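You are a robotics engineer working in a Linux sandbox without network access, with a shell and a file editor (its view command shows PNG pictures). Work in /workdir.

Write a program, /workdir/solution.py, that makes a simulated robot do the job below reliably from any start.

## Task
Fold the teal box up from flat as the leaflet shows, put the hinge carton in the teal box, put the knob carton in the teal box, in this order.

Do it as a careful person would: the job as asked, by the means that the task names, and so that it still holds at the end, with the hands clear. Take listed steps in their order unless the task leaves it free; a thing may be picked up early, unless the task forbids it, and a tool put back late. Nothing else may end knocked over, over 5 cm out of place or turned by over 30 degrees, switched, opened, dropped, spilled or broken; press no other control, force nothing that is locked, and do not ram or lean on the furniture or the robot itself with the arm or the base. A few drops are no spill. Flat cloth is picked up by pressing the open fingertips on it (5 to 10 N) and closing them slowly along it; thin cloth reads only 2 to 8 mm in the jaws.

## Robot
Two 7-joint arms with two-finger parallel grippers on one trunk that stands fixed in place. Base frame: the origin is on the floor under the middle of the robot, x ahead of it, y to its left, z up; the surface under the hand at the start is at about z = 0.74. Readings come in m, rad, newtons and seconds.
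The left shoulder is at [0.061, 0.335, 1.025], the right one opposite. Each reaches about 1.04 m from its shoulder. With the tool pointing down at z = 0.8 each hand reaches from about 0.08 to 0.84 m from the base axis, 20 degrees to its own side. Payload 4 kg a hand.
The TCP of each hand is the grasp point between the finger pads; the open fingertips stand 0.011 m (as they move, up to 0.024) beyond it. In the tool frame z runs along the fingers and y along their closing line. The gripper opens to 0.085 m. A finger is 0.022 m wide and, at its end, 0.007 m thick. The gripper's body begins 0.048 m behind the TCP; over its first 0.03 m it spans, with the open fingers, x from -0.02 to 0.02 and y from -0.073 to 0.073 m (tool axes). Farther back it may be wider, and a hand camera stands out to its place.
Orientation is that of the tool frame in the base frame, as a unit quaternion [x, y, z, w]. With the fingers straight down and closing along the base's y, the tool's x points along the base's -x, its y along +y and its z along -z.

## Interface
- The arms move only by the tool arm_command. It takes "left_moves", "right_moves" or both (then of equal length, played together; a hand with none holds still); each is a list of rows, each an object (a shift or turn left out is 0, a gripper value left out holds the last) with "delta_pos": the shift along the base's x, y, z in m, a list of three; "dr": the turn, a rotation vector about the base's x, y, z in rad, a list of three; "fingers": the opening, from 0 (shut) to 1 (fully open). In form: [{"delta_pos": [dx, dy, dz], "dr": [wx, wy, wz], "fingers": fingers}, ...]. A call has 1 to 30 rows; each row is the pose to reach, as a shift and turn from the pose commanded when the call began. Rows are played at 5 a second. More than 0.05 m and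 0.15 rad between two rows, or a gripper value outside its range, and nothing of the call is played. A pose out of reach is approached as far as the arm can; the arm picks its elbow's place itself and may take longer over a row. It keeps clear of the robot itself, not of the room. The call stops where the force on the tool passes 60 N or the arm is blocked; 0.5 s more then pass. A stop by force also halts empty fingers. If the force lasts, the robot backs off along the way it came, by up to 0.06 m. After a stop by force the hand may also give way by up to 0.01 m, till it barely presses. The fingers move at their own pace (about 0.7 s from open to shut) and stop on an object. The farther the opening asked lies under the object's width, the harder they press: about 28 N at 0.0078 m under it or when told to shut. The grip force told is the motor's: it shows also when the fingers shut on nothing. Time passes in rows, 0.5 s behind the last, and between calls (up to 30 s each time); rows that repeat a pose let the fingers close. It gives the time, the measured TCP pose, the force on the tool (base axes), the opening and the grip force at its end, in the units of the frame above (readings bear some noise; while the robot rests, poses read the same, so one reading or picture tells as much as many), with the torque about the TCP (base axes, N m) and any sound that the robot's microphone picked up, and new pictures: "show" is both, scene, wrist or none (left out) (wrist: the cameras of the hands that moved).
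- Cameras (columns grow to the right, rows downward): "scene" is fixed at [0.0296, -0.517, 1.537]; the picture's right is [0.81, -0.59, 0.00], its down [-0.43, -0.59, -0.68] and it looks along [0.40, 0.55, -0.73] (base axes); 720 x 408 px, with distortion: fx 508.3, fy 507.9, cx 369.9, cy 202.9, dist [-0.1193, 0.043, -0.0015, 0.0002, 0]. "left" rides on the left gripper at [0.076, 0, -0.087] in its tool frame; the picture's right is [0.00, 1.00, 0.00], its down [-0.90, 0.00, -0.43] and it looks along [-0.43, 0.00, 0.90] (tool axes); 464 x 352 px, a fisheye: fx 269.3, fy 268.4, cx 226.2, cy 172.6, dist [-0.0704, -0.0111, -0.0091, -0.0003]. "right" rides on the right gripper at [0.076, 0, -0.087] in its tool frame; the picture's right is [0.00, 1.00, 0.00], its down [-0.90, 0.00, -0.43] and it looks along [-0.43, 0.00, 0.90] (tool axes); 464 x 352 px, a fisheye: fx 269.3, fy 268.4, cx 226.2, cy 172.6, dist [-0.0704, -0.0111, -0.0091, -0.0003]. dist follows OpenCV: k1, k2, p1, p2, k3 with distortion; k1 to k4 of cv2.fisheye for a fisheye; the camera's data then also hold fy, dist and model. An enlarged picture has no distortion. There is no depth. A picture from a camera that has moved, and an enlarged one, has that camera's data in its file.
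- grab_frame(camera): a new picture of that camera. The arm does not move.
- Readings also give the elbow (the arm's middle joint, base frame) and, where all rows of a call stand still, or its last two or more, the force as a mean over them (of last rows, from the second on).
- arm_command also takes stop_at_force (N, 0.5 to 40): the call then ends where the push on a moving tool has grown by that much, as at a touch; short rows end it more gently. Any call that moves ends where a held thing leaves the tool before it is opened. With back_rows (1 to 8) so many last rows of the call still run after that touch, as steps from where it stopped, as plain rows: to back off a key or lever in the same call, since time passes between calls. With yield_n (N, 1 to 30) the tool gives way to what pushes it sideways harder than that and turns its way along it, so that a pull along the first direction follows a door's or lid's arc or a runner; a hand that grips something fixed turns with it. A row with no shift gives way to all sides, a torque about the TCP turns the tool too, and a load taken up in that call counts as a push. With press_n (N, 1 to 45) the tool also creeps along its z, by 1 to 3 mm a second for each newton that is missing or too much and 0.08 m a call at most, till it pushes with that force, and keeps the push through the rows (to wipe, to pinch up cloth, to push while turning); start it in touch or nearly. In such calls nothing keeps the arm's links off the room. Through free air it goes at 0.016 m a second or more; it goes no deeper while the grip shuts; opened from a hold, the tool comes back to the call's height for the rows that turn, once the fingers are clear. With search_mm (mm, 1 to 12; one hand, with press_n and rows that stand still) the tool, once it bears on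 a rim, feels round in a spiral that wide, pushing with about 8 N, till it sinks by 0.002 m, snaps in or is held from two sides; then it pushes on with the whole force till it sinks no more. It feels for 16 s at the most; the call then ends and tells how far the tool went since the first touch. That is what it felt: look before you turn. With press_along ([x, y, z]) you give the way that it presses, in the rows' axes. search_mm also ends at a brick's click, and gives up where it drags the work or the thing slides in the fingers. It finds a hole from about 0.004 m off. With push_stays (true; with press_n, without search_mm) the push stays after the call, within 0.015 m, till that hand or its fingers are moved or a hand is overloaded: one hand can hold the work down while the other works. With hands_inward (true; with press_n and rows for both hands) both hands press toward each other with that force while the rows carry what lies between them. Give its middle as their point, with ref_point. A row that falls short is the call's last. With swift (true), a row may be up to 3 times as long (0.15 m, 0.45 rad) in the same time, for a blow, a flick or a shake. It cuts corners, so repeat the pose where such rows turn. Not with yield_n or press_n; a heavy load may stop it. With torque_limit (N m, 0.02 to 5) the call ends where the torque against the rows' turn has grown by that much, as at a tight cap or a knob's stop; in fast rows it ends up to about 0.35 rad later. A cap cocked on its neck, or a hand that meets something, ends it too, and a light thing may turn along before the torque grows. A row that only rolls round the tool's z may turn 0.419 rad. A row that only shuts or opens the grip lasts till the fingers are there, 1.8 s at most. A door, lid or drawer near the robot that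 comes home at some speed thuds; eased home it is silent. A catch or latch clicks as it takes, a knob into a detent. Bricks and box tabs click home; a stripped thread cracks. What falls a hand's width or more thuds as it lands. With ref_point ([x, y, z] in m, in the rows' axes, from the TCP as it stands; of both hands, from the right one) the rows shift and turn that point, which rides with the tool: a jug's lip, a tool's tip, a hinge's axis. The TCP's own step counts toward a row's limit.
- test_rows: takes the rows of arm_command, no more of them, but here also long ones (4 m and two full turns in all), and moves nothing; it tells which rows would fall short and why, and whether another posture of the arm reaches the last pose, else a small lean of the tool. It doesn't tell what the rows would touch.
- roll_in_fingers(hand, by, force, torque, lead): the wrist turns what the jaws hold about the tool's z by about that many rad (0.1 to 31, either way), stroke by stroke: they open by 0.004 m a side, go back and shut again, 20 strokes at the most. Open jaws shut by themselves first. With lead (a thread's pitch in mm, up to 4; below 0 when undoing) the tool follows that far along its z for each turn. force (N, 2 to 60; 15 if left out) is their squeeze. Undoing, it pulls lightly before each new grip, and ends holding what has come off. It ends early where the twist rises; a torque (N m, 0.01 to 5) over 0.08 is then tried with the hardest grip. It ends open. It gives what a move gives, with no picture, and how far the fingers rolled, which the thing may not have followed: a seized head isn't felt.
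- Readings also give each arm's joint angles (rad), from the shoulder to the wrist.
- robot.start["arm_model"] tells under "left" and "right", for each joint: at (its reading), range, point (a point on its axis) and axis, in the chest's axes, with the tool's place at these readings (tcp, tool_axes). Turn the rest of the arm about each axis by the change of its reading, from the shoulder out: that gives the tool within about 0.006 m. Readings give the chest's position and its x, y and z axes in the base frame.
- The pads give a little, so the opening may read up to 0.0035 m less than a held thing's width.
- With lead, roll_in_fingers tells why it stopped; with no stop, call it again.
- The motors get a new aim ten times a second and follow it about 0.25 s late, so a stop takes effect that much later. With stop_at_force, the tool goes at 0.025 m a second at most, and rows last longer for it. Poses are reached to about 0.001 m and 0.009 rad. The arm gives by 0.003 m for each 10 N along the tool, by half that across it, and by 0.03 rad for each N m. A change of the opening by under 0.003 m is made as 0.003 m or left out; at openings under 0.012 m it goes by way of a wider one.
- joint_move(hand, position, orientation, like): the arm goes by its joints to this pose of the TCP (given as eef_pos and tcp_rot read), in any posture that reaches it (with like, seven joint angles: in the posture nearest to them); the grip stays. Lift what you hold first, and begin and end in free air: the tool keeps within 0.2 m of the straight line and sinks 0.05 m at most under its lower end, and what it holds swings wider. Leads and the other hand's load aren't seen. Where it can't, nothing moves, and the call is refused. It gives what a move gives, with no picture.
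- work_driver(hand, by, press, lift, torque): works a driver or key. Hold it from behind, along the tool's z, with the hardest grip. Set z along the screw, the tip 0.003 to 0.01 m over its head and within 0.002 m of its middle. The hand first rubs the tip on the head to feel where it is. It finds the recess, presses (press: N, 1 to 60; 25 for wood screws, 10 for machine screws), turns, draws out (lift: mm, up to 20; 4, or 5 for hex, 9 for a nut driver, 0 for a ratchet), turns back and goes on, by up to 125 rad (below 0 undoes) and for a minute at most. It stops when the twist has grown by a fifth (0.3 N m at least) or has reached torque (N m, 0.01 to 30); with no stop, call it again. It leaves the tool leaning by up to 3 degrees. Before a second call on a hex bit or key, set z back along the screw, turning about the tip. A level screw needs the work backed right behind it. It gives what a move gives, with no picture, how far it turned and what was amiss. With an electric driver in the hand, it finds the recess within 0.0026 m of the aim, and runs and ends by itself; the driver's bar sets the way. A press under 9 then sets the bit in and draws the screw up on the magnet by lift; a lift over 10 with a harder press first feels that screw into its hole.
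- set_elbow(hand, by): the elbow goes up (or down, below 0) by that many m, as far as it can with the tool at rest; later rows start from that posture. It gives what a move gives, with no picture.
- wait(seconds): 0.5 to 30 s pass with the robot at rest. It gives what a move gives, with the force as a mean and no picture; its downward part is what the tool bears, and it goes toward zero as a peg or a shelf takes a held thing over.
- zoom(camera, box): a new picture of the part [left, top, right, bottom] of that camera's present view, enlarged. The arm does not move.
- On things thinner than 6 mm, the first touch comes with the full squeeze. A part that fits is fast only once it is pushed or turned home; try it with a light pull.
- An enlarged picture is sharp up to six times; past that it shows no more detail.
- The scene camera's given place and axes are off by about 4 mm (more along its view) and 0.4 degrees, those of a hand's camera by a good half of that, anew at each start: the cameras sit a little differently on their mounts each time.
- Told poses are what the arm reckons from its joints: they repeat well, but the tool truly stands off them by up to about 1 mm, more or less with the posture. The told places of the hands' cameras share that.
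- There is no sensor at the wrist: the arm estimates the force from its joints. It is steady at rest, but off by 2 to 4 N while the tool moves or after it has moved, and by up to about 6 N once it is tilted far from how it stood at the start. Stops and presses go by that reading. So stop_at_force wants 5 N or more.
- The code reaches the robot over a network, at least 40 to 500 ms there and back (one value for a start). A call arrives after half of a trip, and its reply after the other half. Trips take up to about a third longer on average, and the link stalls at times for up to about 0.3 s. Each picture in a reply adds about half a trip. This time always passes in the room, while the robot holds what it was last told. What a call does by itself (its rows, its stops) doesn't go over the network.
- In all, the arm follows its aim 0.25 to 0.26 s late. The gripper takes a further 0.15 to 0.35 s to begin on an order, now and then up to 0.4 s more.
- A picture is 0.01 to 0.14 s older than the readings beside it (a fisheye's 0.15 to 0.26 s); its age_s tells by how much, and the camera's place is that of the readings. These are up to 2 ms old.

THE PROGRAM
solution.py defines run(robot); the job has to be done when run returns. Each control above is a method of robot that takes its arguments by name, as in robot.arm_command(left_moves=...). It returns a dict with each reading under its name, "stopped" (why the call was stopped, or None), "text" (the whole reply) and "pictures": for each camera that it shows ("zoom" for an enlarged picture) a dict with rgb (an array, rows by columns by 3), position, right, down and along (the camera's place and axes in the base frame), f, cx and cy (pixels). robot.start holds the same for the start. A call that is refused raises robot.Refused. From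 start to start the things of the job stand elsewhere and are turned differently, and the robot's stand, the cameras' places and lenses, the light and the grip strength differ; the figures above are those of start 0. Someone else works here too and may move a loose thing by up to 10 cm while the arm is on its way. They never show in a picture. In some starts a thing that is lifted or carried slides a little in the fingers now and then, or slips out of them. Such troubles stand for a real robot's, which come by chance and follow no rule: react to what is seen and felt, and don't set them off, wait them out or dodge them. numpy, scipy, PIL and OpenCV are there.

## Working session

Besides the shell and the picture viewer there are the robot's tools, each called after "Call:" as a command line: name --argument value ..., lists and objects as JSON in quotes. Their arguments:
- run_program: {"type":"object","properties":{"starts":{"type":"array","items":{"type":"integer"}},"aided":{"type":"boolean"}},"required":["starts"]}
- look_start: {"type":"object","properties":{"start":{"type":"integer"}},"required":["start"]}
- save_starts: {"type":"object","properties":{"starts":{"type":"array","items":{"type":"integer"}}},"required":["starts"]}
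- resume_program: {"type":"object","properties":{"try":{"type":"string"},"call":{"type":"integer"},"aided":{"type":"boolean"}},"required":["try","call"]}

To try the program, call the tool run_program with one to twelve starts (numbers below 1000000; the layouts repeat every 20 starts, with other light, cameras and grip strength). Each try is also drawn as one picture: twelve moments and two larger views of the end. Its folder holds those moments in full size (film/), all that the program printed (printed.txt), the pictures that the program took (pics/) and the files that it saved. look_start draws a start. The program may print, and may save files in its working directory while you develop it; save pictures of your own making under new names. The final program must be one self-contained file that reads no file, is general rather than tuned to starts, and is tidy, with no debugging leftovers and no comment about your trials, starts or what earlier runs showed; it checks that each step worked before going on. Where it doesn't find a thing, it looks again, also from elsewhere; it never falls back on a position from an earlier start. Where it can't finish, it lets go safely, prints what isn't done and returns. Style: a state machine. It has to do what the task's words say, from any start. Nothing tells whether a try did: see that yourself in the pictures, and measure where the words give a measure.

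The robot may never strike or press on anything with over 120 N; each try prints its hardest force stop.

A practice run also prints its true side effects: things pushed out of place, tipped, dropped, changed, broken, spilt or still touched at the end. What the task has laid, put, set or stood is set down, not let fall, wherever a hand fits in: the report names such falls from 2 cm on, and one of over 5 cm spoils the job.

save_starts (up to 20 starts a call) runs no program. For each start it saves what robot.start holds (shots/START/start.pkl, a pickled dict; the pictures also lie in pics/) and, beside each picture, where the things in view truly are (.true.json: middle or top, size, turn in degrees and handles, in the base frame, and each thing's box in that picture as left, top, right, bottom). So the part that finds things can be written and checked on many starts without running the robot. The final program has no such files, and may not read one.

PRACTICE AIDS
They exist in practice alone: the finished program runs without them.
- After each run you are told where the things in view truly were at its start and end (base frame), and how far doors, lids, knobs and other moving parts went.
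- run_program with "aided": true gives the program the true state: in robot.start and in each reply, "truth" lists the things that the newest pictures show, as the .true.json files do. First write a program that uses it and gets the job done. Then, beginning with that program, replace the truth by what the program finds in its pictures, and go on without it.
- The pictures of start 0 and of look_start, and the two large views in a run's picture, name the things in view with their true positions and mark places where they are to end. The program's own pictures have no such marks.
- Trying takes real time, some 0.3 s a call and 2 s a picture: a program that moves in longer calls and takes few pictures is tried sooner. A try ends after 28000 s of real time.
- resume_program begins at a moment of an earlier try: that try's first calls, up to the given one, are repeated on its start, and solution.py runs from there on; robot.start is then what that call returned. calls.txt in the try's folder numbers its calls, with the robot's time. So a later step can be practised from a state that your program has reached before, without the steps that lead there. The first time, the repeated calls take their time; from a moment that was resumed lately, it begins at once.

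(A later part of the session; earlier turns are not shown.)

```bash
cd /workdir; cat src/fold.py
```

```text
# --- Parking and holding ----------------------------------------------------------------------------------------------

def hand_axes(box, hand, lean=0.0, tilt=0.0, swing=-90.0):
    """Fingers down, the wrist leaning to the hand's own side and tilting toward the robot.

    The camera points at the other hand for swing 0, toward the robot for 90 and away from it for -90.
    """
    own = SIDE[hand]
    return tool_axes(box.way(-own * tan(lean), -tan(tilt), -1), box.way(-own * cos(swing), sin(swing), 0))


def park_pose(box, hand, swing=-90.0):
    return tip_pose(box.point(SIDE[hand] * 0.17, 0.0, PARK_HEIGHT), hand_axes(box, hand, swing=swing), 0.0)


def turned(arms, box, hand, axes):
    """The path that swings the upright hand round to the heading of `axes`, keeping its wrist off its stop."""
    aim = arms.aim[hand]
    halfway = [hand_axes(box, hand, swing=0)] if aim.axes[:, 0] @ axes[:, 0] < -0.3 else []
    return [replace(aim, axes=step) for step in halfway + [tool_axes(-UP, axes[:, 0])]]


def park(arms, box, hands=HANDS):
    """Lifts the hands clear of the box and takes each to its own side."""
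    def lift_off(hand):
        eased = arms.aim[hand].shifted(arms.lag(hand))
        return [eased, eased, eased.shifted(UP * max(0.0, APPROACH - box.local(eased.tip())[2]))]

    def upright(hand):
        return replace(park_pose(box, hand), axes=tool_axes(-UP, arms.aim[hand].axes[:, 0]))

    arms.move(**{hand: lift_off(hand) for hand in hands})
    arms.take_turns({hand: upright(hand) for hand in hands})
    arms.move(**{hand: turned(arms, box, hand, park_pose(box, hand).axes) for hand in hands})
    for hand in hands:
        arms.settle(hand)


def approach(arms, box, hand, pose, height=APPROACH):
    """Turns the parked hand, then brings it down on `pose` from above."""
    arms.move(**{hand: turned(arms, box, hand, pose.axes) + [pose.shifted(UP * height), pose]})


def hold_pose(box, hand, u, v, lean, tilt=0.0, swing=-90.0):
    """Shut fingers standing on the base."""
    axes = hand_axes(box, hand, lean, tilt, swing)
    heel = -0.005 * axes[:, 1] * np.clip(axes[2, 1] * 10, -1, 1) - 0.008 * axes[:, 0] * np.clip(axes[2, 0] * 10, -1, 1)
    return tip_pose(box.point(u, v, CARD), axes, 0.0, heel)


def holder_poses(box, hand, side, farther=0.0):
    """Ways to stand on the base between raised walls, toward `side` of its middle, best first."""
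    return [hold_pose(box, hand, SIDE[hand] * (u + farther), side * (0.02 + farther / 4), lean, side * tilt)
            for u, lean in ((0.03, 12), (0.04, 3), (0.05, -6)) for tilt in (8, 0, 15, -10, -20)]


def hold_down(arms, eyes, box, hand, contact, force):
    """Pins the box to the table with a straight push of `force`."""
    arms.move(**{hand: turned(arms, box, hand, contact.axes) + [contact.shifted(UP * APPROACH)]})
    if arms.move(touch=12, **{hand: [contact.shifted(UP * 0.01)]}):
        raise Setback("something is in the holding hand's way")
    wanted = arms.force(hand) + UP * force
    arms.move(step=0.005, **{hand: [contact.shifted(-UP * force * GIVE)] * 2})
    for _ in range(3):
        excess = arms.force(hand) - wanted
        if np.linalg.norm(excess) < 4:
            break
        arms.move(**{hand: [arms.aim[hand].shifted(np.clip(excess * GIVE, -0.005, 0.005))]})
    if eyes.locate(box, OTHER[hand]).offset(box) > 0.008:
        raise Setback("the box has moved")


def bear_down(arms, hand, force):
    """Tops a downward push up to `force`, where the arm has yielded more than reckoned."""
    missing = force - arms.force(hand)[2]
    if 3 < missing < 27:
        arms.move(step=0.003, **{hand: [arms.aim[hand].shifted(-UP * missing * GIVE)] * 4})


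def let_up(arms, box, hand):
    """The hand that pins the box comes off it, away from the other hand, and parks."""
    eased = arms.aim[hand].shifted(arms.lag(hand))
    arms.move(**{hand: [eased, eased, eased.shifted(box.way(SIDE[hand] * 0.012, 0, 0.012))]})
    park(arms, box, (hand,))


def draw_along(arms, hand, shift):
    """The hand that pins the box eases its push and slides the box over the table."""
    eased = arms.aim[hand].shifted(arms.lag(hand) * 0.7)
    arms.move(step=0.005, **{hand: [eased, eased.shifted(shift)]})


# --- Folding the long walls and their ears ----------------------------------------------------------------------------

def pad_pose(point, outward, axes, gap):
    """The pose that puts the sharp tip edge of the outer finger's pad on `point`."""
    heel = -0.011 * axes[:, 0] * np.clip(axes[2, 0] * 10, -1, 1)
    return tip_pose(point, axes, gap, axes[:, 1] * np.sign(axes[:, 1] @ outward) * gap / 2 + heel)


def bite(arms, hand, hinge, outward, length, axes, push, top):
    """Presses a pad against a flat panel's free edge with `push` N and swings the panel up about `hinge` to `top`."""
    def on_arc(angle, depth, height=0.0):
        point = hinge + outward * (length * cos(angle) - depth) + UP * (length * sin(angle) + height)
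        return pad_pose(point, outward, axes, 0.06)

    def feel(apart, floor):
        """The height at which the finger comes to rest beside the edge, and the force it read before it touched."""
        aim, above = arms.aim[hand], on_arc(0, -apart, 0.008)
        arms.move(**{hand: [aim.shifted(UP * max(0.0, above.position[2] - aim.position[2])), above]})
        unloaded = arms.force(hand)
        arms.move(step=0.005, **{hand: [on_arc(0, -apart, floor)] * 2})
        return floor + arms.lag(hand)[2], unloaded

    if feel(0.016, -0.005)[0] < -0.0028:
        draw_along(arms, OTHER[hand], -outward * 0.028)
        raise Setback("the card lay at the table's edge")
    for apart in (0.004, 0.007, 0.01):
        table, free = feel(apart, -0.002)
        if table < 0.4 * CARD:
            break
    depth, floor = 0.001 * push, table + 0.0002
    arms.move(step=0.005, **{hand: [on_arc(0, depth, table - 0.0015), on_arc(2, depth, floor)]})
    for _ in range(4):
        missing = push - (arms.force(hand) - free) @ outward
        if missing < 1.5:
            break
        if missing > 0.8 * push:
            raise Setback("the finger missed the card's edge")
        extra = min(0.001 * missing, 0.005)
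        depth += extra
        brace = arms.aim[OTHER[hand]].shifted((outward - UP * 0.3) * extra)
        arms.move(step=0.005, **{hand: [on_arc(2, depth, floor)], OTHER[hand]: [brace]})
    arms.move(**{hand: [on_arc(a, depth, floor) for a in np.arange(top, 2, -4)[::-1]]})
    arms.move(step=0.01, **{hand: [on_arc(top, -0.015)]})


def lift_wall(arms, eyes, box, side):
    """Lifts the edge of a flat long wall off the table, far enough for a finger to get under it."""
    outward = box.way(0, side, 0)
    hinge = box.point(0, side * HALF_WIDTH, 0)

    def plan(option):
        (lean, holder_lean, holder_tilt), hand = option
        holder, axes = OTHER[hand], hand_axes(box, hand, lean, side * 6, 0)
        return {hand: [pad_pose(hinge + outward * (WALL + 0.008), outward, axes, 0.06)],
                holder: [hold_pose(box, holder, SIDE[holder] * 0.02, -side * 0.03, holder_lean, -side * holder_tilt)]}

    stances = ((0, 22, 25), (6, 22, 25), (0, 15, 20), (6, 15, 20), (12, 15, 20), (12, 8, 15))
    option = arms.easiest(itertools.product(stances, HANDS), plan)
    hand, holder = option[1], OTHER[option[1]]
    (start,), (contact,) = plan(option).values()
    above = start.shifted(UP * APPROACH)
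    aside = above.shifted(box.way(SIDE[hand] * 0.08, 0, 0.05))
    arms.move(**{hand: turned(arms, box, hand, start.axes) + [aside, above]})
    hold_down(arms, eyes, box, holder, contact, force=38)
    arms.move(**{holder: [arms.aim[holder].shifted(outward * 0.005)]})
    bite(arms, hand, hinge, outward, WALL, start.axes, push=18, top=38)
    park(arms, box)


def raise_wall(arms, eyes, box, side):
    """Bends a lifted long wall far over the base and holds it there a while, so that it springs back to upright."""
    def on_arc(hand, angle, radius=0.053):
        axes = hand_axes(box, hand, 10, swing=-side * 90)
        corner = box.point(SIDE[hand] * 0.04, side * (HALF_WIDTH + radius * cos(angle)), CARD / 2 + radius * sin(angle))
        return tip_pose(corner, axes, 0.0, axes[:, 0] * 0.011)

    def plan(option):
        lean, hand = option
        return {hand: [on_arc(hand, 5, 0.07)],
                OTHER[hand]: [hold_pose(box, OTHER[hand], -SIDE[hand] * 0.048, -side * 0.02, lean)]}

    hands = HANDS if side > 0 else ["right" if box.axes[0, 0] > 0 else "left"]
    option = arms.easiest(itertools.product((18, 12), hands), plan)
    hand, holder = option[1], OTHER[option[1]]
    (start,), (contact,) = plan(option).values()
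    arms.move(**{hand: turned(arms, box, hand, start.axes)})
    hold_down(arms, eyes, box, holder, contact, force=30)
    approach(arms, box, hand, start)
    arms.move(**{hand: [on_arc(hand, a) for a in range(10, 149, 6)]})
    arms.robot.wait(seconds=8)
    arms.move(**{hand: [on_arc(hand, a) for a in range(140, 59, -10)]})
    park(arms, box)


# Lean and tilt of a hand that sweeps an ear in, best first: for the sweep itself, and for a slanted beginning.
EAR_STANCES = ((0, 0), (0, 8), (0, -8), (-6, 0), (-6, -8), (0, -15), (-6, -15))
EAR_SLANTS = ((20, 4), (15, 12), (8, 20))


def fold_ear(arms, eyes, box, hand, side):
    """Sweeps an ear far inward with shut fingers and holds it there a while, so that it springs back to square.

    Till its other ear props it, a wall tips in under a high push and the ear digs into the floor,
    so the fingers then begin slanted and low.
    """
    own, holder = SIDE[hand], OTHER[hand]
    propped = box.ear(holder, side) > EAR_FOLDED
    rise, inward = box.wall_axes(side)
    along = box.way(own, 0, 0)
    hinge = box.point(own * EAR_CREASE, side * HALF_WIDTH, CARD / 2)
    swing = -90 if side > 0 else 65 if propped else 90

    def on_arc(angle, stance, slant):
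        low = 0.0 if propped else np.interp(angle, (25, 70), (1, 0))
        axes = hand_axes(box, hand, *(vec(*stance) * (1 - low) + vec(*slant) * vec(1, side) * low), swing)
        face = inward * cos(angle) - along * sin(angle)
        spot = hinge + rise * (0.028 - 0.012 * low) + (along * cos(angle) + inward * sin(angle)) * (0.042 + 0.006 * low)
        return tip_pose(spot - face * 0.013, axes, 0.0)

    def plan(option):
        stance, contact = option
        outside = on_arc(0, *stance).shifted(box.way(0, side * (0.022 + 0.04 * max(0.0, cos(box.wall(side)))), 0))
        return {hand: [outside, on_arc(100, *stance), on_arc(158, *stance)], holder: [contact]}

    stances = itertools.product(EAR_STANCES, EAR_SLANTS)
    contacts = holder_poses(box, holder, -side, farther=0.025 if side < 0 else 0.0)
    stance, contact = arms.easiest(itertools.product(stances, contacts), plan)
    outside = plan((stance, contact))[hand][0]
    arms.move(**{hand: turned(arms, box, hand, outside.axes)})
    hold_down(arms, eyes, box, holder, contact, force=35)
    approach(arms, box, hand, outside)
    arms.move(**{hand: [on_arc(a, *stance) for a in np.arange(158, -10, -10)[::-1]]})
    arms.robot.wait(seconds=6)
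    back = [on_arc(a, *stance) for a in np.arange(70, 158, 15)[::-1]]
    arms.move(**{hand: back + [back[-1].shifted(along * 0.015)]})
    park(arms, box)


# --- Folding the ends -------------------------------------------------------------------------------------------------

# Ways of the inner fingertip (u, w, the opening and the hand's lean): over the raised wall, then down inside it.
STRADDLE = ((0.114, 0.089, 0.015, 4), (0.112, 0.088, 0.03, 8), (0.111, 0.087, 0.045, 12), (0.11, 0.086, 0.06, 16),
            (0.108, 0.084, 0.072, 19), (0.106, 0.082, 0.072, 22), (0.103, 0.079, 0.068, 22), (0.1, 0.077, 0.06, 22),
            (0.095, 0.075, 0.05, 22), (0.085, 0.072, 0.048, 20), (0.075, 0.069, 0.047, 17))
TUCK = ((0.064, 0.066, 0.048, 15), (0.066, 0.055, 0.045, 10))
ROLL = ((0.066, 0.053, 0.045), (0.072, 0.041, 0.038), (0.08, 0.033, 0.03), (0.088, 0.029, 0.02), (0.095, 0.027, 0.011),
        (0.1, 0.025, 0.007))


@dataclass(frozen=True)
class End:
    """The poses of a hand that works on its own end of the box, toward `side` of the middle."""
    box: Frame
    hand: str
    side: int
    tilt: float
    holder: Pose

    @staticmethod
    def choose(arms, box, hand):
        """The side, the tilt and the holding hand's place that leave both arms room."""
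        def plan(end):
            poses = [end.finger(0.258, 0.01, 0.0, v=0.0)] + [end.finger(*place) for place in (STRADDLE[5], *TUCK)]
            return {hand: poses, OTHER[hand]: [end.holder]}

        def room_to_press(side):
            return arms.reach_margin(hand, End(box, hand, side, 0, None).pinch(0.1, 0.014, 0.01))

        side = max((1, -1), key=room_to_press)
        tilts = (0, 10, 18, 25, 32) if side > 0 else (10, 18, 0)
        contacts = holder_poses(box, OTHER[hand], -side)
        return arms.easiest((End(box, hand, side, tilt, contact) for tilt in tilts for contact in contacts), plan)

    @property
    def outward(self):
        return self.box.way(SIDE[self.hand], 0, 0)

    def axes(self, lean, tilt):
        return hand_axes(self.box, self.hand, lean, -self.side * tilt)

    def finger(self, u, w, gap, lean=0.0, v=0.025):
        """The pose that puts the lowest point of the inner finger's pad at (u, w)."""
        point = self.box.point(SIDE[self.hand] * u, self.side * v, w)
        return pad_pose(point, -self.outward, self.axes(lean, self.tilt), gap)

    def behind(self, angle):
        """The open hand, with the outer finger's pad against the top of an outer wall that is raised by `angle`."""
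        u, w = HALF_LENGTH + WALL * cos(angle), WALL * sin(angle) - 0.012
        point = self.box.point(SIDE[self.hand] * u, self.side * 0.025, w)
        return pad_pose(point, self.outward, self.axes(22, self.tilt), FULL_GAP)

    def pinch(self, u, w, gap):
        """As `finger`, but tilted so far that the palm can come down on the wall's top."""
        return replace(self, tilt=40).finger(u, w, gap, v=0.017)


def lift_end(arms, eyes, box, hand):
    """Lifts the edge of a flat inner wall off the table, far enough for a finger to get under it."""
    end = End.choose(arms, box, hand)
    axes = end.axes(6, end.tilt)
    hold_down(arms, eyes, box, OTHER[hand], end.holder, force=38)
    arms.move(**{hand: [pad_pose(box.point(SIDE[hand] * 0.248, 0, 0.1), end.outward, axes, 0.06)]})
    bite(arms, hand, box.point(SIDE[hand] * MID_CREASE, 0, 0), end.outward, INNER_WALL, axes, push=13, top=64)
    park(arms, box)


def square_walls(arms, box, hand):
    """Presses on the top edges of the two ears at this hand's end, which stands the long walls upright."""
    def on_ears(w, lean):
        return tip_pose(box.point(SIDE[hand] * 0.107, 0, w), hand_axes(box, hand, lean, swing=0), 0.07)

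    lean = arms.easiest((8, 0, -8), lambda lean: {hand: [on_ears(0.06, lean)]})
    approach(arms, box, hand, on_ears(0.08, lean), 0.04)
    arms.move(step=0.005, **{hand: [on_ears(0.05, lean)] * 2})


def press_home(arms, end):
    """With the doubled wall lightly pinched, the palm presses its top till the tabs click into their slots."""
    hand = end.hand
    for gap in (0.009, 0.006, 0.003, 0.007, 0.009):
        arms.move(**{hand: [end.pinch(0.1045 - gap / 2, 0.019, gap)] * 6})
        arms.move(step=0.003, **{hand: [end.pinch(0.1045 - gap / 2, -0.006, gap)] * 4})
        bear_down(arms, hand, force=42)
        arms.move(step=0.01, **{hand: [arms.aim[hand].shifted(arms.lag(hand))] * 2})
        if arms.clicks:
            return True
    return False


def seat(arms, box, hand):
    """Presses a latched wall's top level with the shut fingertips."""
    top = tip_pose(box.point(SIDE[hand] * 0.1025, 0, WALL + CARD), hand_axes(box, hand), 0.0)
    arms.move(**{hand: [top.shifted(UP * 0.03)] * 4})
    arms.move(step=0.005, **{hand: [top.shifted(-UP * 35 * GIVE)] * 8})
    bear_down(arms, hand, force=36)


def straddle(arms, end):
    """Stands the outer wall up, and gets one finger behind it and the other on top of the inner wall."""
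    hand = end.hand
    raised, rolled = end.box.end(hand)
    if rolled < 70:
        arms.move(**{hand: [end.finger(0.258, w, 0.0, v=0.0) for w in (0.1, 0.01, 0.01)]})
        under = ((0.241, 0.01), (0.229, 0.022), (0.214, 0.028))
        arms.move(step=0.005, **{hand: [end.finger(u, w, 0.0, v=0.0) for u, w in under]})
        arc = [(a, np.interp(a, (20, 50), (0.098, 0.09)), np.interp(a, (20, 90), (0, 0.025))) for a in range(20, 95, 5)]
        arms.move(**{hand: [end.finger(0.115 + radius * cos(a), radius * sin(a), 0.0, v=v) for a, radius, v in arc]})
        over = [end.finger(*place) for place in STRADDLE]
    else:
        over = [end.behind(angle) for angle in np.linspace(raised, 90, 8)] + [end.finger(0.066, 0.072, 0.06, 15)]
        outside = over[0].shifted(end.outward * 0.012)
        arms.move(**{hand: [outside.shifted(UP * APPROACH), outside]})
    arms.move(step=0.01, **{hand: over + [end.finger(*place) for place in TUCK]})


def roll_end(arms, eyes, box, hand):
    """Raises an end wall, rolls its inner wall down over the ears and tells whether its tabs clicked home."""
    end, helper = End.choose(arms, box, hand), OTHER[hand]
    arms.clicks = 0
    hold_down(arms, eyes, box, helper, end.holder, force=30)
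    straddle(arms, end)
    let_up(arms, box, helper)
    if not box.latched(helper):
        square_walls(arms, box, helper)
    down = [end.pinch(*place) for place in ROLL]
    arms.move(step=0.003, turn=0.08, **{hand: down})
    arms.move(**{hand: [end.pinch(0.1045, 0.023, 0.0)] * 15})
    caught = arms.pose(hand).gap > 2.6 * CARD
    if not box.latched(helper):
        park(arms, box, (helper,))
    clicked = caught and press_home(arms, end)
    if clicked:
        arms.move(**{hand: [arms.aim[hand].with_gap(0.04)] * 4})
        arms.move(step=0.02, **{hand: [arms.aim[hand].shifted(UP * 0.03)]})
        arms.move(**{hand: [end.finger(0.085, 0.1, 0.04)]})
        seat(arms, box, hand)
    else:
        arms.move(step=0.01, **{hand: down[::-1] + [end.behind(angle) for angle in (90, 75, 60, 45)]})
    park(arms, box)
    return clicked
```

```bash
cd /workdir; cat src/carry.py src/job.py
```

```text
# --- Handling the cartons ---------------------------------------------------------------------------------------------

GRIP_DEPTH = 0.021        # how far the fingertips reach down a carton's sides
SQUEEZE = 0.004           # how far under a carton's width the jaws are told to close
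FINGER_BULK = 0.013       # how far a finger stands out behind its pad, level with a carton's top
LINK_BULK = 0.033         # and level with the box's rim
WORK_ZONES = ((0.285, 0.045), (0.17, 0.125), (0.07, 0.175))    # half lengths and widths of where folding fingers go


def grasp_pose(carton, heading, gap, above=0.0):
    """The fingers across the carton's width, with the hand's camera as nearly toward `heading` as that allows."""
    along = carton.axes[:, 0] * math.copysign(1, carton.axes[:, 0] @ heading)
    return tip_pose(carton.point(0, 0, carton.height - GRIP_DEPTH + above), tool_axes(-UP, along), gap)


def inward_heading(hand):
    return vec(0.5, -SIDE[hand] * 0.87, 0)


def holds(arms, hand, carton):
    return abs(arms.pose(hand).gap - carton.width) < 0.7 * SQUEEZE and arms.aim[hand].gap < carton.width


def finger_room(box, carton, others=()):
    """How far each finger can stand off the carton's side without meeting the box or another carton."""
    room = math.inf
    for points, bulk in [(box.rim(), LINK_BULK)] + [(other.outline(), FINGER_BULK) for other in others]:
        along, across = np.abs(carton.local(points)[:, :2]).T
        room = min(room, across[along < 0.018].min(initial=math.inf) - bulk - carton.width / 2)
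    return room


def close_in(arms, eyes, box, hand, carton):
    """Brings the open hand over the carton look by look; returns the carton as last seen."""
    heading = inward_heading(hand)
    for above in (0.12, 0.075, 0.075, 0.075, 0.075):
        hover = grasp_pose(carton, heading, FULL_GAP, above + (0.04 if box.surrounds(carton) else 0.0))
        arms.move(**{hand: turned(arms, box, hand, hover.axes) + [hover]})
        expected, carton = carton, find_carton(eyes.take(hand), carton.kind)
        if carton is None:
            raise Setback(f"the {expected.kind.name} is out of sight")
        heading = hover.axes[:, 0]
        if above < 0.1 and np.linalg.norm(carton.origin - expected.origin) < 0.01:
            break
    return carton


def grip(arms, hand, carton, room):
    """The hand that hovers over the carton goes down round it and closes."""
    hover = arms.aim[hand]
    grasp = grasp_pose(carton, hover.axes[:, 0], min(FULL_GAP, carton.width + 2 * np.clip(room - 0.002, 0.004, 0.012)))
    arms.move(**{hand: [replace(grasp, position=np.append(grasp.position[:2], hover.position[2]))] * 3})
    if arms.move(touch=8, **{hand: [grasp]}):
        raise Setback("a finger met something on its way down")
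    arms.move(**{hand: [grasp_pose(carton, hover.axes[:, 0], carton.width - SQUEEZE)] * 5})
    if not holds(arms, hand, carton):
        release(arms, hand, carton)
        raise Setback(f"the fingers do not hold the {carton.kind.name}")


def carry(arms, box, hand, pose):
    """Takes the held carton to above `pose`, clear of the box's rim; away from the box it is turned while still low."""
    start, rim = arms.aim[hand], box.rim()
    above = pose.shifted(UP * (rim[:, 2].max(initial=TABLE) - TABLE + 0.022))
    rise = max(0.0, above.position[2] - start.position[2])
    clear = np.linalg.norm(rim[:, :2] - start.position[:2], axis=1).min(initial=math.inf) > 0.11
    arms.move(carrying=True, step=0.02, **{hand: [start.shifted(UP * min(rise, 0.03 if clear else rise))]})
    turn = turned(arms, box, hand, above.axes)
    lifted = replace(turn[-1], position=start.position + UP * rise)
    arms.move(carrying=True, step=0.03, **{hand: turn + [lifted, above]})


def set_down(arms, hand, carton, pose):
    """Lowers the held carton till two touches at one height show that it stands, at about `pose`, and lets go."""
    last = math.inf
    for _ in range(5):
        if not arms.move(touch=6, carrying=True, **{hand: [pose.shifted(-UP * 0.015)]}):
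            break
        height = arms.pose(hand).position[2] - pose.position[2]
        if last - height < 0.002 and height < GRIP_DEPTH:
            return release(arms, hand, carton)
        last = height
    raise Setback(f"the {carton.kind.name} did not come to stand where it should")


def release(arms, hand, carton):
    opened = arms.aim[hand].with_gap(max(arms.pose(hand).gap, carton.width) + 0.007)
    arms.move(**{hand: [opened] * 4})
    arms.move(step=0.02, **{hand: [opened.shifted(UP * 0.09)]})


def drag(arms, hand, carton, shift):
    """The hand that hovers over the carton shuts, stands on its top and slides it by `shift`."""
    hover = arms.aim[hand]
    top = tip_pose(carton.point(0, 0, 0.02) + unit(shift) * 0.006, hover.axes, 0.0)
    arms.move(**{hand: [replace(top, position=np.append(top.position[:2], hover.position[2] + 0.015))] * 5})
    if not arms.move(touch=6, **{hand: [top.shifted(-UP * 0.005)]}):
        raise Setback(f"the fingers missed the {carton.kind.name}")
    pressing = arms.aim[hand].shifted(-UP * 8 * GIVE)
    arms.move(step=0.005, **{hand: [pressing, pressing, pressing.shifted(shift + unit(shift) * 0.004)]})


def shifts():
    """Shifts over the table, every way and of every length up to 0.3 m."""
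    return [vec(cos(way), sin(way), 0) * length for way in range(0, 360, 15) for length in np.arange(0.005, 0.3, 0.005)]


def way_out(box, carton):
    """The shortest slide that takes a carton from beside the box to where the fingers have room round it."""
    def distance(shift):
        return np.linalg.norm(box.local(carton.origin + shift)[:2])

    away = (shift for shift in shifts() if distance(shift) > distance(0) + 0.8 * np.linalg.norm(shift))
    return next(shift for shift in sorted(away, key=np.linalg.norm) if finger_room(box, carton.shifted(shift)) > 0.025)


def hinders(box, carton, margin=0.0):
    """Whether the carton lies where the fingers have to go in folding."""
    outline = np.abs(box.local(carton.outline())[:, :2])
    return any((outline < np.add(zone, margin)).all(axis=1).any() for zone in WORK_ZONES)


def way_aside(box, carton):
    """A short shift that takes the carton out of the fingers' way, and not toward the table's edges."""
    def cost(shift):
        spot = carton.origin + shift
        return np.linalg.norm(shift) + 0.7 * np.linalg.norm(spot - box.origin) + 0.5 * abs(spot[0] - box.origin[0])

    return next(shift for shift in sorted(shifts(), key=cost) if not hinders(box, carton.shifted(shift), 0.015))


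def leaves_half_free(box, carton):
    along = box.local(carton.corners())[:, 0]
    return max(along.min(), -along.max()) > 0.003


def berth(box, hand, carton, packed):
    """Where the carton is to stand across the box: in the half that those already `packed` leave free."""
    half = -np.sign(box.local(packed[0].origin)[0]) if packed else SIDE[hand]
    return box.point(half * (0.06 - carton.width / 2), 0, CARD)


def berth_pose(box, hand, carton, packed):
    point = berth(box, hand, carton, packed) + UP * (carton.height - GRIP_DEPTH)
    return tip_pose(point, hand_axes(box, hand), carton.width - SQUEEZE)


# --- The state machine ------------------------------------------------------------------------------------------------

class State(enum.Enum):
    FIND_BOX = "find the teal box"
    CALIBRATE = "calibrate the hand cameras"
    INSPECT = "inspect the box"
    MAKE_ROOM = "move a carton out of the way"
    LIFT_WALL = "lift a long wall"
    RAISE_WALL = "raise a long wall"
    FOLD_EAR = "fold an ear in"
    LIFT_END = "lift an end wall"
    ROLL_END = "roll an end wall and latch it"
    FETCH = "pick a carton up"
    NUDGE = "slide a carton to where it can be gripped"
    PACK = "put the carton in the box"
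    RECOVER = "back off"
    GIVE_UP = "let go"
    END = "end"


USUAL_TRIES = 5           # how often a state may be entered for the same part, unless listed below
MOST_TRIES = {State.FIND_BOX: 8, State.INSPECT: 150, State.MAKE_ROOM: 10, State.FETCH: 15, State.NUDGE: 10,
              State.PACK: 20, State.RECOVER: 40}
LOOKOUTS = ((0.45, 0.2), (0.3, 0.42), (0.55, 0.42))    # where the left hand goes to look round; the right mirrors it


def next_fold(box):
    """The first step of the leaflet that the box still lacks, or None."""
    for side in (-1, 1):
        if box.wall(side) < WALL_RAISED and max(box.ear(hand, side) for hand in HANDS) < EAR_FOLDED:
            return State.LIFT_WALL if box.wall(side) < WALL_LIFTED else State.RAISE_WALL, side
    farther = "left" if box.axes[0, 0] > 0 else "right"
    for hand, side in ((OTHER[farther], -1), (farther, -1), (farther, 1), (OTHER[farther], 1)):
        if box.ear(hand, side) < EAR_CLEAR and box.end(hand)[0] < 30:
            return State.FOLD_EAR, hand, side
    for hand in HANDS:
        if not box.latched(hand):
            return State.LIFT_END if box.end(hand).sum() < END_LIFTED else State.ROLL_END, hand
    return None


class Job:
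    """The state machine. Each state is the method of its name, which returns the next state with its arguments."""

    def __init__(self, robot):
        self.arms = Arms(robot)
        self.eyes = Eyes(self.arms)
        self.troubles = (Setback, robot.Refused)
        self.box = None
        self.clicked = set()      # the ends whose tabs were heard to latch
        self.hover = None         # the hand that stands over a carton, and that carton
        self.load = None          # the hand that holds a carton, and that carton as it was picked up
        self.inside = {}          # the cartons last seen in the box, by kind
        self.placed = set()       # the kinds that were set down there or, after a slip, seen to lie well
        self.tries = collections.Counter()

    def run(self):
        step = (State.FIND_BOX,)
        while step[0] is not State.END:
            self.tries[step] += 1
            if self.tries[step] > MOST_TRIES.get(step[0], USUAL_TRIES):
                step = State.GIVE_UP, step[0]
            state, *arguments = step
            try:
                step = getattr(self, state.name.lower())(*arguments)
            except self.troubles as trouble:
                print(f"Could not {state.value}: {trouble}")
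                step = (State.END if state is State.GIVE_UP else State.RECOVER,)

    # States that look

    def find_box(self):
        for hand in HANDS:
            if self.arms.aim[hand].axes[:, 0] @ AHEAD < 0:
                self.arms.swing_to(hand, replace(self.arms.aim[hand], axes=tool_axes(-UP, AHEAD)))
        for pictures in self.survey():
            box = search_box(pictures, self.box.values[3:] if self.box else FLAT)
            if box:
                self.box = box
                park(self.arms, box)
                return (State.INSPECT,)
        raise Setback("it shows in no picture")

    def calibrate(self):
        first = self.eyes.take(*HANDS)
        swung = {hand: hand_axes(self.box, hand, swing=30) for hand in HANDS}
        self.arms.move(**{hand: [replace(self.arms.aim[hand], axes=axes)] for hand, axes in swung.items()})
        pictures = dict(zip(HANDS, zip(first, self.eyes.take(*HANDS))))
        park(self.arms, self.box)
        mounts = fit_mounts(pictures, self.box)
        if max(np.abs(mount[:3]).max() for mount in mounts.values()) > 0.012:
            raise Setback("the two looks at the blank disagree")
        self.eyes.mounts = mounts
        return (State.INSPECT,)

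    def inspect(self):
        """Checks what has been achieved so far, and chooses the next step."""
        pictures = self.eyes.take(*HANDS)
        views = [box_view(picture, self.box) for picture in pictures]
        box = fit_box(views, self.box)
        if misfit(views, box) > (0.04 if self.eyes.mounts else 0.08):
            return (State.FIND_BOX,)
        self.clicked = {hand for hand in self.clicked if box.end(hand)[0] > 70}
        self.box = box = reduce(Box.with_latched, self.clicked, box)
        if max(np.linalg.norm(park_pose(box, hand).position - self.arms.aim[hand].position) for hand in HANDS) > 0.03:
            park(self.arms, box)
            return (State.INSPECT,)
        if not self.eyes.mounts:
            return (State.CALIBRATE,)
        cartons = [carton for carton in (find_carton(pictures, kind) for kind in CARTONS) if carton]
        self.inside = {carton.kind: carton for carton in cartons if box.surrounds(carton)}
        fold = next_fold(box)
        if fold:
            return next(((State.MAKE_ROOM, carton.kind) for carton in cartons if hinders(box, carton)), fold)
        for kind in CARTONS:
            if kind not in self.inside or kind not in self.placed:
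                return State.FETCH, kind
        print("The box is folded and both cartons are in it.")
        return (State.END,)

    # States that fold

    def lift_wall(self, side):
        lift_wall(self.arms, self.eyes, self.box, side)
        return (State.INSPECT,)

    def raise_wall(self, side):
        raise_wall(self.arms, self.eyes, self.box, side)
        return (State.INSPECT,)

    def fold_ear(self, hand, side):
        fold_ear(self.arms, self.eyes, self.box, hand, side)
        return (State.INSPECT,)

    def lift_end(self, hand):
        lift_end(self.arms, self.eyes, self.box, hand)
        return (State.INSPECT,)

    def roll_end(self, hand):
        if roll_end(self.arms, self.eyes, self.box, hand):
            self.clicked.add(hand)
        return (State.INSPECT,)

    # States that move a carton

    def make_room(self, kind):
        self.hover_over(kind)
        if not self.take_up():
            return State.NUDGE, kind
        hand, carton = self.load
        aside = self.arms.aim[hand].shifted(way_aside(self.box, carton))
        carry(self.arms, self.box, hand, aside)
        self.put_down(aside)
        return (State.INSPECT,)

    def fetch(self, kind):
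        """Grips the carton, unless it has slipped into the box and can stay as it lies."""
        self.placed.discard(kind)
        carton = self.hover_over(kind)
        lies_well = carton.level and (kind is CARTONS[-1] or leaves_half_free(self.box, carton))
        if self.box.surrounds(carton) and (lies_well or self.nudged_enough(kind)):
            self.placed.add(kind)
            park(self.arms, self.box)
            return (State.INSPECT,)
        return (State.PACK,) if self.take_up() else (State.NUDGE, kind)

    def nudge(self, kind):
        hand, carton = self.hover
        if self.box.surrounds(carton):
            shift = (berth(self.box, hand, carton, self.others(kind)) - carton.origin) * (1, 1, 0)
        else:
            shift = way_out(self.box, carton)
        drag(self.arms, hand, carton, shift)
        park(self.arms, self.box)
        return (State.INSPECT,)

    def pack(self):
        hand, carton = self.load
        for _ in range(3):
            pose = berth_pose(self.box, hand, carton, self.others(carton.kind))
            carry(self.arms, self.box, hand, pose)
            found = self.eyes.locate(self.box, OTHER[hand])
            if found.offset(self.box) < 0.006:
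                self.put_down(pose)
                self.placed.add(carton.kind)
                return (State.INSPECT,)
            self.box = found
        raise Setback("the box keeps moving")

    # States for when a step fails

    def recover(self):
        """Sets a held carton down where it was picked up, frees the fingers and parks the hands."""
        if self.load and holds(self.arms, *self.load):
            hand, carton = self.load
            pose = grasp_pose(carton, inward_heading(hand), carton.width - SQUEEZE)
            carry(self.arms, self.box, hand, pose)
            self.put_down(pose)
        self.load = None
        if self.box is None:
            return (State.FIND_BOX,)
        for hand in HANDS:
            if 0.002 < self.arms.pose(hand).gap < 0.03:
                self.arms.move(**{hand: [self.arms.pose(hand).with_gap(0.04)] * 4})
        park(self.arms, self.box)
        return (State.INSPECT,)

    def give_up(self, failed):
        undone = ["fold the teal box"] if self.box is None or next_fold(self.box) else []
        undone += [f"put the {kind.name} in the box" for kind in CARTONS if kind not in self.inside]
        print(f"Gave up trying to {failed.value}. Not done: {', '.join(undone) or 'a last check'}.")
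        self.recover()
        return (State.END,)

    # Parts that several states share

    def survey(self):
        """Pictures from all cameras: first from where the hands are, then from other places high over the table."""
        yield self.eyes.take("scene", *HANDS)
        for x, y in LOOKOUTS:
            spots = {hand: vec(x, SIDE[hand] * y, TABLE + 0.3) for hand in HANDS}
            self.arms.move(**{hand: [tip_pose(spot, tool_axes(-UP, AHEAD), 0.0)] for hand, spot in spots.items()})
            yield self.eyes.take("scene", *HANDS)

    def others(self, kind):
        return [carton for carton in self.inside.values() if carton.kind != kind]

    def nudged_enough(self, kind):
        return self.tries[State.NUDGE, kind] >= 3

    def hover_over(self, kind):
        """Finds the carton, brings the hand on its side over it, and returns it as seen from there."""
        carton = next(filter(None, (find_carton(pictures, kind) for pictures in self.survey())), None)
        if carton is None:
            raise Setback(f"the {kind.name} shows in no picture")
        park(self.arms, self.box)
        hand = "left" if self.box.local(carton.origin)[0] > 0 else "right"
        self.hover = hand, close_in(self.arms, self.eyes, self.box, hand, carton)
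        return self.hover[1]

    def take_up(self):
        """Grips the carton under the hand, unless it leans or leaves the fingers no room; tells whether it did."""
        hand, carton = self.hover
        room = finger_room(self.box, carton, self.others(carton.kind))
        if room < 0.002 or not (carton.level or self.nudged_enough(carton.kind)):
            return False
        grip(self.arms, hand, carton, room)
        self.load = self.hover
        return True

    def put_down(self, pose):
        hand, carton = self.load
        set_down(self.arms, hand, carton, pose)
        self.load = None
        park(self.arms, self.box)


def run(robot):
    Job(robot).run()
```

```bash
cd /workdir; cat src/dev.py my/d.py my/inj.py my/sm.sh my/lg.sh my/ed.py
```

```text
# ---------------- dev only
import pickle,os
np.set_printoptions(precision=1,suppress=True,linewidth=160)
_log=open('log.txt','w')
def print(*a): _log.write(' '.join(str(x) for x in a)+'\n'); _log.flush()
def hand_boxes(o):
    tip=finger_reach(o); h=o/2; B=[]
    for s in (1,-1):
        B+=[(-.011,.011,s*h,s*(h+.0075),tip-.038,tip),(-.011,.011,s*h,s*(h+.016),tip-.045,tip-.008),
            (-.014,.014,s*h,s*(h+.030),tip-.056,tip-.038),(-.014,.014,s*h,s*(.055+h*.45),tip-.068,tip-.05)]
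    B+=[(-.02,.02,-.063-h*.24,.063+h*.24,-.095,-.045),(-.038,.038,-.045,.045,-.14,-.068),(-.046,.046,-.046,.046,-.33,-.13),
        (.03,.108,-.017,.017,-.122,-.08),(.04,.083,-.046,.046,-.175,-.135),(-.062,-.03,-.02,.02,-.13,-.085)]
    B=np.array(B).reshape(-1,3,2); return B.min(2),B.max(2)
_G=np.array([(a,b,c) for a in (0,.5,1) for b in (0,.25,.5,.75,1) for c in (0,.25,.5,.75,1)])
def hand_pts(P):
    lo,hi=hand_boxes(P.gap); return (lo[:,None]+(hi-lo)[:,None]*_G[None]).reshape(-1,3)@P.axes.T+P.position
def hand_dist(P,pts):
    lo,hi=hand_boxes(P.gap); q=(pts-P.position)@P.axes
    d=np.maximum(lo[None]-q[:,None],q[:,None]-hi[None]); return (np.linalg.norm(np.maximum(d,0),axis=2)+np.minimum(d.max(2),0)).min()
def clear(A,B): return min(hand_dist(A,hand_pts(B)),hand_dist(B,hand_pts(A)))
class Spy:
    def __init__(s,robot):
        s.r=robot; s.start=robot.start; s.Refused=robot.Refused; s.n=0; s.truth={}; s.take(robot.start); s.B=None; s.arms=None; s.verbose=True; s.fine=False; s.J=open('joints.txt','w'); s.cam=robot.start.get('pictures',{}).get('scene')
    def take(s,r):
        t=r.get('truth')
        if t:
            for x in t: s.truth[x['name']]=x
    def __getattr__(s,name):
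        def f(**kw):
            r=getattr(s.r,name)(**kw); s.n+=1; s.take(r)
            if name=='joint_move' and s.verbose: print('#%d JM'%s.n,kw['hand'],np.degrees(s.arms.readings[kw['hand']+'_joint angles']).round(),'->',np.degrees(r[kw['hand']+'_joint angles']).round(),r['stopped'] or '')
            return r
        return f
    def arm_command(s,**kw):
        a=s.arms; n=len(kw.get('left_moves') or kw.get('right_moves')); c=9; P={}
        for i in sorted(set(list(range(0,n,2))+[n-1])):
            for h in HANDS:
                m=kw.get(h+'_moves'); A=a.aim[h]
                P[h]=A if m is None else Pose(A.position+m[i]['delta_pos'],Rotation.from_rotvec(m[i]['dr']).as_matrix()@A.axes,m[i]['fingers']*.085)
            c=min(c,clear(*[P[h].shifted(a.lag(h)) for h in HANDS]))
        if c<0.002: print('CLEARANCE',c); raise RuntimeError('clearance')
        r=s.r.arm_command(**kw); s.n+=1; s.take(r)
        ex=[l[:110] for l in r['text'].split('\n') if not l.startswith(('left_','right_','chest','t:','left joints','right joints')) and l.strip()]
        if s.verbose or ex or c<.012:
            Rm=s.B.axes if s.B else np.eye(3); o=s.B.origin if s.B else 0; out=[]
            for h in HANDS:
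                p=Pose(np.array(r[h+'_eef_pos']),Rotation.from_quat(r[h+'_tcp_rot']).as_matrix(),max(0,r[h+'_opening'])); F=np.array(r[h+'_contact_force'])@Rm; e=(p.position-P[h].position)@Rm*1000
                if h+'_moves' in kw or np.linalg.norm(F)>6:
                    out.append('%s:%d,%d,%.1f e%d,%d,%d F%d,%d,%d'%(h[0],*np.round((p.tip()-o)@Rm*1000,1),*np.round(e),*np.round(F))+(' o%.1f'%(p.gap*1000) if p.gap>.002 else ''))
            s.J.write('#%d '%s.n+' | '.join(' '.join('%d'%x for x in np.degrees(r[h+'_joint angles']))+' E%d,%d,%d'%tuple(np.array(r[h+'_elbow'])*100) for h in HANDS)+'\n'); s.J.flush()
            print('#%d'%s.n,*out,'c%d'%(c*1000) if c<.04 else '',*ex)
        return r
    def now(s):
        flip=sin(s.truth['teal box']['yaw'])<0
        m={'back':'NF'[flip],'front':'FN'[flip],'right':'LR'[flip],'left':'RL'[flip]}
        return {''.join(m.get(w,w[0]) for w in n.split()[2:]):t['now'] for n,t in s.truth.items() if 'now' in t}
    def angles(s,tag=''):
        if 'teal box' not in s.truth: return
        b=s.truth['teal box']; T=s.box(); d=''
        if s.B: d='d%d,%d,%.1f'%(*(s.B.local(T.origin)*1000).round()[:2],math.degrees(math.asin(T.axes[:,0]@s.B.axes[:,1])))
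        print('  >',tag,d,'tilt%s'%b.get('tilt') if b.get('tilt') else '',*[k+('=%.1f' if s.fine else '=%.0f')%a for k,a in sorted(s.now().items()) if abs(a)>0.5])
    def ang(s,tag=''):
        s.grab_frame(camera='scene'); s.angles(tag)
    def box(s):
        t=s.truth['teal box']; return Frame([t['centre'][0],t['centre'][1],.74],t['yaw']%180)
    def snap(s,name,at=None,size=0.22,cam='scene'):
        if cam!='scene': r=s.grab_frame(camera=cam); p=r['pictures'][cam]
        else:
            if s.cam is None: s.cam=s.grab_frame(camera='scene')['pictures']['scene']
            c=s.cam; at=s.B.point(0,0,.06) if at is None else at
            d=np.asarray(at)-c['position']; z=d@c['along']; u=c['cx']+c['f']*(d@c['right'])/z; v=c['cy']+c['f']*(d@c['down'])/z; w=c['f']*size/z
            hh,ww=c['rgb'].shape[:2]
            r=s.zoom(camera=cam,box=[int(max(0,u-w)),int(max(0,v-w*hh/ww)),int(min(ww,u+w)),int(min(hh,v+w*hh/ww))]); p=r['pictures']['zoom']
        cv2.imwrite(f's{s.n:03d}_{name}.png',p['rgb'][:,:,::-1]); s.angles(name)
def setup(robot):
    global spy
    if 'arm_model' not in robot.start: robot.start['arm_model']=pickle.load(open('/workdir/shots/0/start.pkl','rb'))['arm_model']
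    spy=Spy(robot); arms=Arms(spy); spy.arms=arms
    if 'teal box' not in spy.truth: spy.grab_frame(camera='scene')
    if 'teal box' in spy.truth: spy.B=spy.box()
    return arms

def tlook(arms,tag):
    D={}
    for c in ('scene','left','right'): D[c]=spy.grab_frame(camera=c)['pictures'][c]
    pickle.dump(dict(pics=D,truth=dict(spy.truth),now=spy.now(),tag=tag,poses={h:vars(arms.pose(h)) for h in HANDS}),open('look%03d_%s.pkl'%(spy.n,tag),'wb'))
    spy.angles('LOOK '+tag+' #%d'%spy.n); spy.B=spy.box(); return spy.B

# ---- dev driver
import time,traceback
KEYS='Fw Nw LFe LNe RFe RNe Low Lwt Liw Row Rwt Riw'.split()
def tvals():
    if 'teal box' not in spy.truth: return None
    b=spy.truth['teal box']; a=[spy.now().get(k,0) for k in KEYS]; return vec(*b['centre'][:2],b['yaw']%180,*a[:7],a[7]+a[8],a[9],a[10]+a[11])
def dump(tag,pics,**kw): pickle.dump(dict(pics=[(p.data,[vars(h) for h in p.hands]) for p in pics],mounts=job.eyes.mounts,box=job.box.values if job.box else None,truth=dict(spy.truth),tv=tvals(),**kw),open('pk%03d_%s.pkl'%(spy.n,tag),'wb'))
def wrap(name):
    f=getattr(Job,name)
    def g(self,*a):
        if name!='inspect': print('#%d %s'%(spy.n,name.upper()),*[getattr(x,'name',x) for x in a])
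        r=f(self,*a); spy.B=self.box
        if name=='inspect':
            tv=tvals(); v=self.box.values
            print('  see#%d m%.3f'%(spy.n,LM[0]),(v[:3]*(1000,1000,1)).round(1) if tv is None else (v-tv)[:3]*(1000,1000,1),' '.join('%d'%round(a)+('/%d'%round(b) if tv is not None and abs(a-b)>5 else '') for a,b in zip(v[3:],(v if tv is None else tv)[3:])),*['%s%s'%(k.name[0],(self.box.local(c.origin)*1000).round()) for k,c in self.inside.items()])
        if name=='calibrate': print('  mounts',*[(m*(1000,1000,1000,57,57,57)) for m in self.eyes.mounts.values()])
        return r
    setattr(Job,name,g)
for st in State:
    if st is not State.END: wrap(st.name.lower())
LM=[0]
_fb=fit_box
def fit_box(views,box):
    b=_fb(views,box); LM[0]=misfit(views,b); return b
_tk=Eyes.take
def take(self,*c):
    p=_tk(self,*c); dump('_'.join(x[0] for x in c),p,cams=c); return p
Eyes.take=take
_lo=Eyes.locate
def locate(self,box,camera):
    b=_lo(self,box,camera)
    if b.offset(box)>.003: print('  locate#%d off %.1f'%(spy.n,b.offset(box)*1000))
    return b
Eyes.locate=locate
_fc=find_carton
def find_carton(pics,kind):
    c=_fc(pics,kind)
    if len(pics)!=2:
        t=spy.truth.get(kind.name)
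        print('  carton#%d'%spy.n,kind.name[0],len(pics),None if c is None else ((c.values-((*t['centre'][:2],t['foot_top_z'][0],t['yaw']+90) if t else 0))*(1000,1000,1000,1)+(0,0,0,90))%(1e9,1e9,1e9,180)-(0,0,0,90) if 0 else None if c is None else np.append((c.values[:3]-((*t['centre'][:2],t['foot_top_z'][0]) if t else 0))*1000,(c.values[3]-(t['yaw'] if t else 90))%180-90),'' if c is None or c.size==kind.size else c.size)
    return c
_ph=press_home
def press_home(arms,end):
    n=spy.n; g=arms.pose(end.hand).gap; r=_ph(arms,end); print('PRESS pinch %.1f calls %d'%(g*1000,spy.n-n),r); return r
_fr=finger_room
def take_up(self,_f=Job.take_up):
    print('  room %.1f level %s'%(_fr(self.box,self.hover[1],self.others(self.hover[1].kind))*1000,self.hover[1].level)); return _f(self)
Job.take_up=take_up
def begin(robot):
    global job,spy
    if 'arm_model' not in robot.start: robot.start['arm_model']=pickle.load(open('/workdir/shots/0/start.pkl','rb'))['arm_model']
    spy=Spy(robot); spy.verbose=True; job=Job(spy); spy.arms=job.arms
def run(robot):
    begin(robot)
    try: job.run()
    except Exception as e: print('EXC',repr(e),[(f.name,f.lineno) for f in traceback.extract_tb(e.__traceback__)][1:])
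# fault injection (dev)
def once(n=1):
    c=[0]
    def f(): c[0]+=1; return c[0]<=n
    return f
def off(dx,dy,dyaw):
    v=job.box.values.copy(); v[:3]+=(dx,dy,dyaw); job.box=Box(v); print('INJECT belief off',dx,dy,dyaw)
    job.arms.move(**{h:[park_pose(job.box,h)] for h in HANDS if not(job.load and job.load[0]==h)})
def before(name,act,gate):
    f=getattr(Job,name)
    def g(self,*a):
        if gate(): act()
        return f(self,*a)
    setattr(Job,name,g)
before('lift_wall',lambda:off(.05,.07,8),once())
before('raise_wall',lambda:off(-.012,.008,0),once())
before('pack',lambda:off(-.05,.07,10),once())
_sb=search_box; g1=once(3)
def search_box(p,f):
    b=_sb(p,f)
    if g1(): print('INJECT unseen; was',b and b.values[:3]*(1000,1000,1)); return None
    return b
_ph2=press_home; seen=set()
def press_home(arms,end):
    if end.hand not in seen: seen.add(end.hand); print('INJECT no press'); return False
    return _ph2(arms,end)
_fc2=find_carton; g2=once(3)
def find_carton(p,k):
    c=_fc2(p,k)
    if len(p)==3 and k is CARTONS[1] and g2(): print('INJECT carton unseen'); return None
    return c
#!/bin/bash
# summary of last n runs
/workdir/my/lg.sh ${1:-1} 'Could|Gave|EXC|CLEAR|PRESS|locate|carton#|reach|blocked|thud|passed|folded|see#|^#[0-9]+ [A-Z_]{4,}' | python3 -c "
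import sys,re
for l in sys.stdin:
    l=l.rstrip()
    if l.startswith('=='): print('\n'+l[17:],end=' '); continue
    k=re.match(r'#(\d+) ([A-Z_]{4,})(.*)',l)
    if k:
        print(''.join(w[0] for w in k.group(2).split('_'))+('@'+k.group(1) if k.group(2) in ('MAKE_ROOM','NUDGE','RECOVER','FIND_BOX','GIVE_UP','ROLL_END','FETCH') else ''),end=' '); continue
    if 'see#' in l:
        m=float(re.search(r' m(\S+)',l).group(1)); v=[abs(float(x)) for x in re.search(r'\[(.*?)\]',l).group(1).split()]
        bad=[x for x in re.findall(r'(-?\d+)/(-?\d+)',l) if abs(int(x[0])-int(x[1]))>9 and x[1]!='90' and x[1]!='0']
        if m>.012 or (max(v[:2])>3.5 and max(v)<50 and 'see#1'+l.split('#')[1][1:2]+' ' not in l) or bad: print('\n',l,end=' ')
        continue
    if 'carton#' in l:
        v=re.search(r'\[(.*?)\]',l)
        if v is None or '(' in l or max(abs(float(x)) for x in v.group(1).split())>(5 if ' 1 [' in l else 16): print('\n',l,end=' ')
        continue
    if 'PRESS' in l: print('(p%s n%s%s)'%(l.split()[2],l.split()[4],'' if 'True' in l else ' NOCLICK'),end=' '); continue
    if 'locate' in l:
        if float(l.split()[-1])>5: print(l.strip(),end=' ')
        continue
    if 'folded' in l: print('DONE',end=' '); continue
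    print('\n',l[:200],end=' ')
print()
"
#!/bin/bash
# lg.sh [n last runs] [grep pattern]
for d in $(ls -d /workdir/runs/* | tail -${1:-1}); do echo "== $d"; grep -E "${2:-.}" $d/log.txt | cut -c1-220; done
class F:
    def __init__(s,n): s.p='/workdir/'+(n if '/' in n else 'src/%s.py'%n); s.t=open(s.p).read()
    def rep(s,a,b):
        assert a in s.t,a
        s.t=s.t.replace(a,b); open(s.p,'w').write(s.t); return s
    def cut(s,a,b,new):
        i=s.t.index(a); j=s.t.index(b,i) if b else len(s.t); s.t=s.t[:i]+new+s.t[j:]; open(s.p,'w').write(s.t); return s
```

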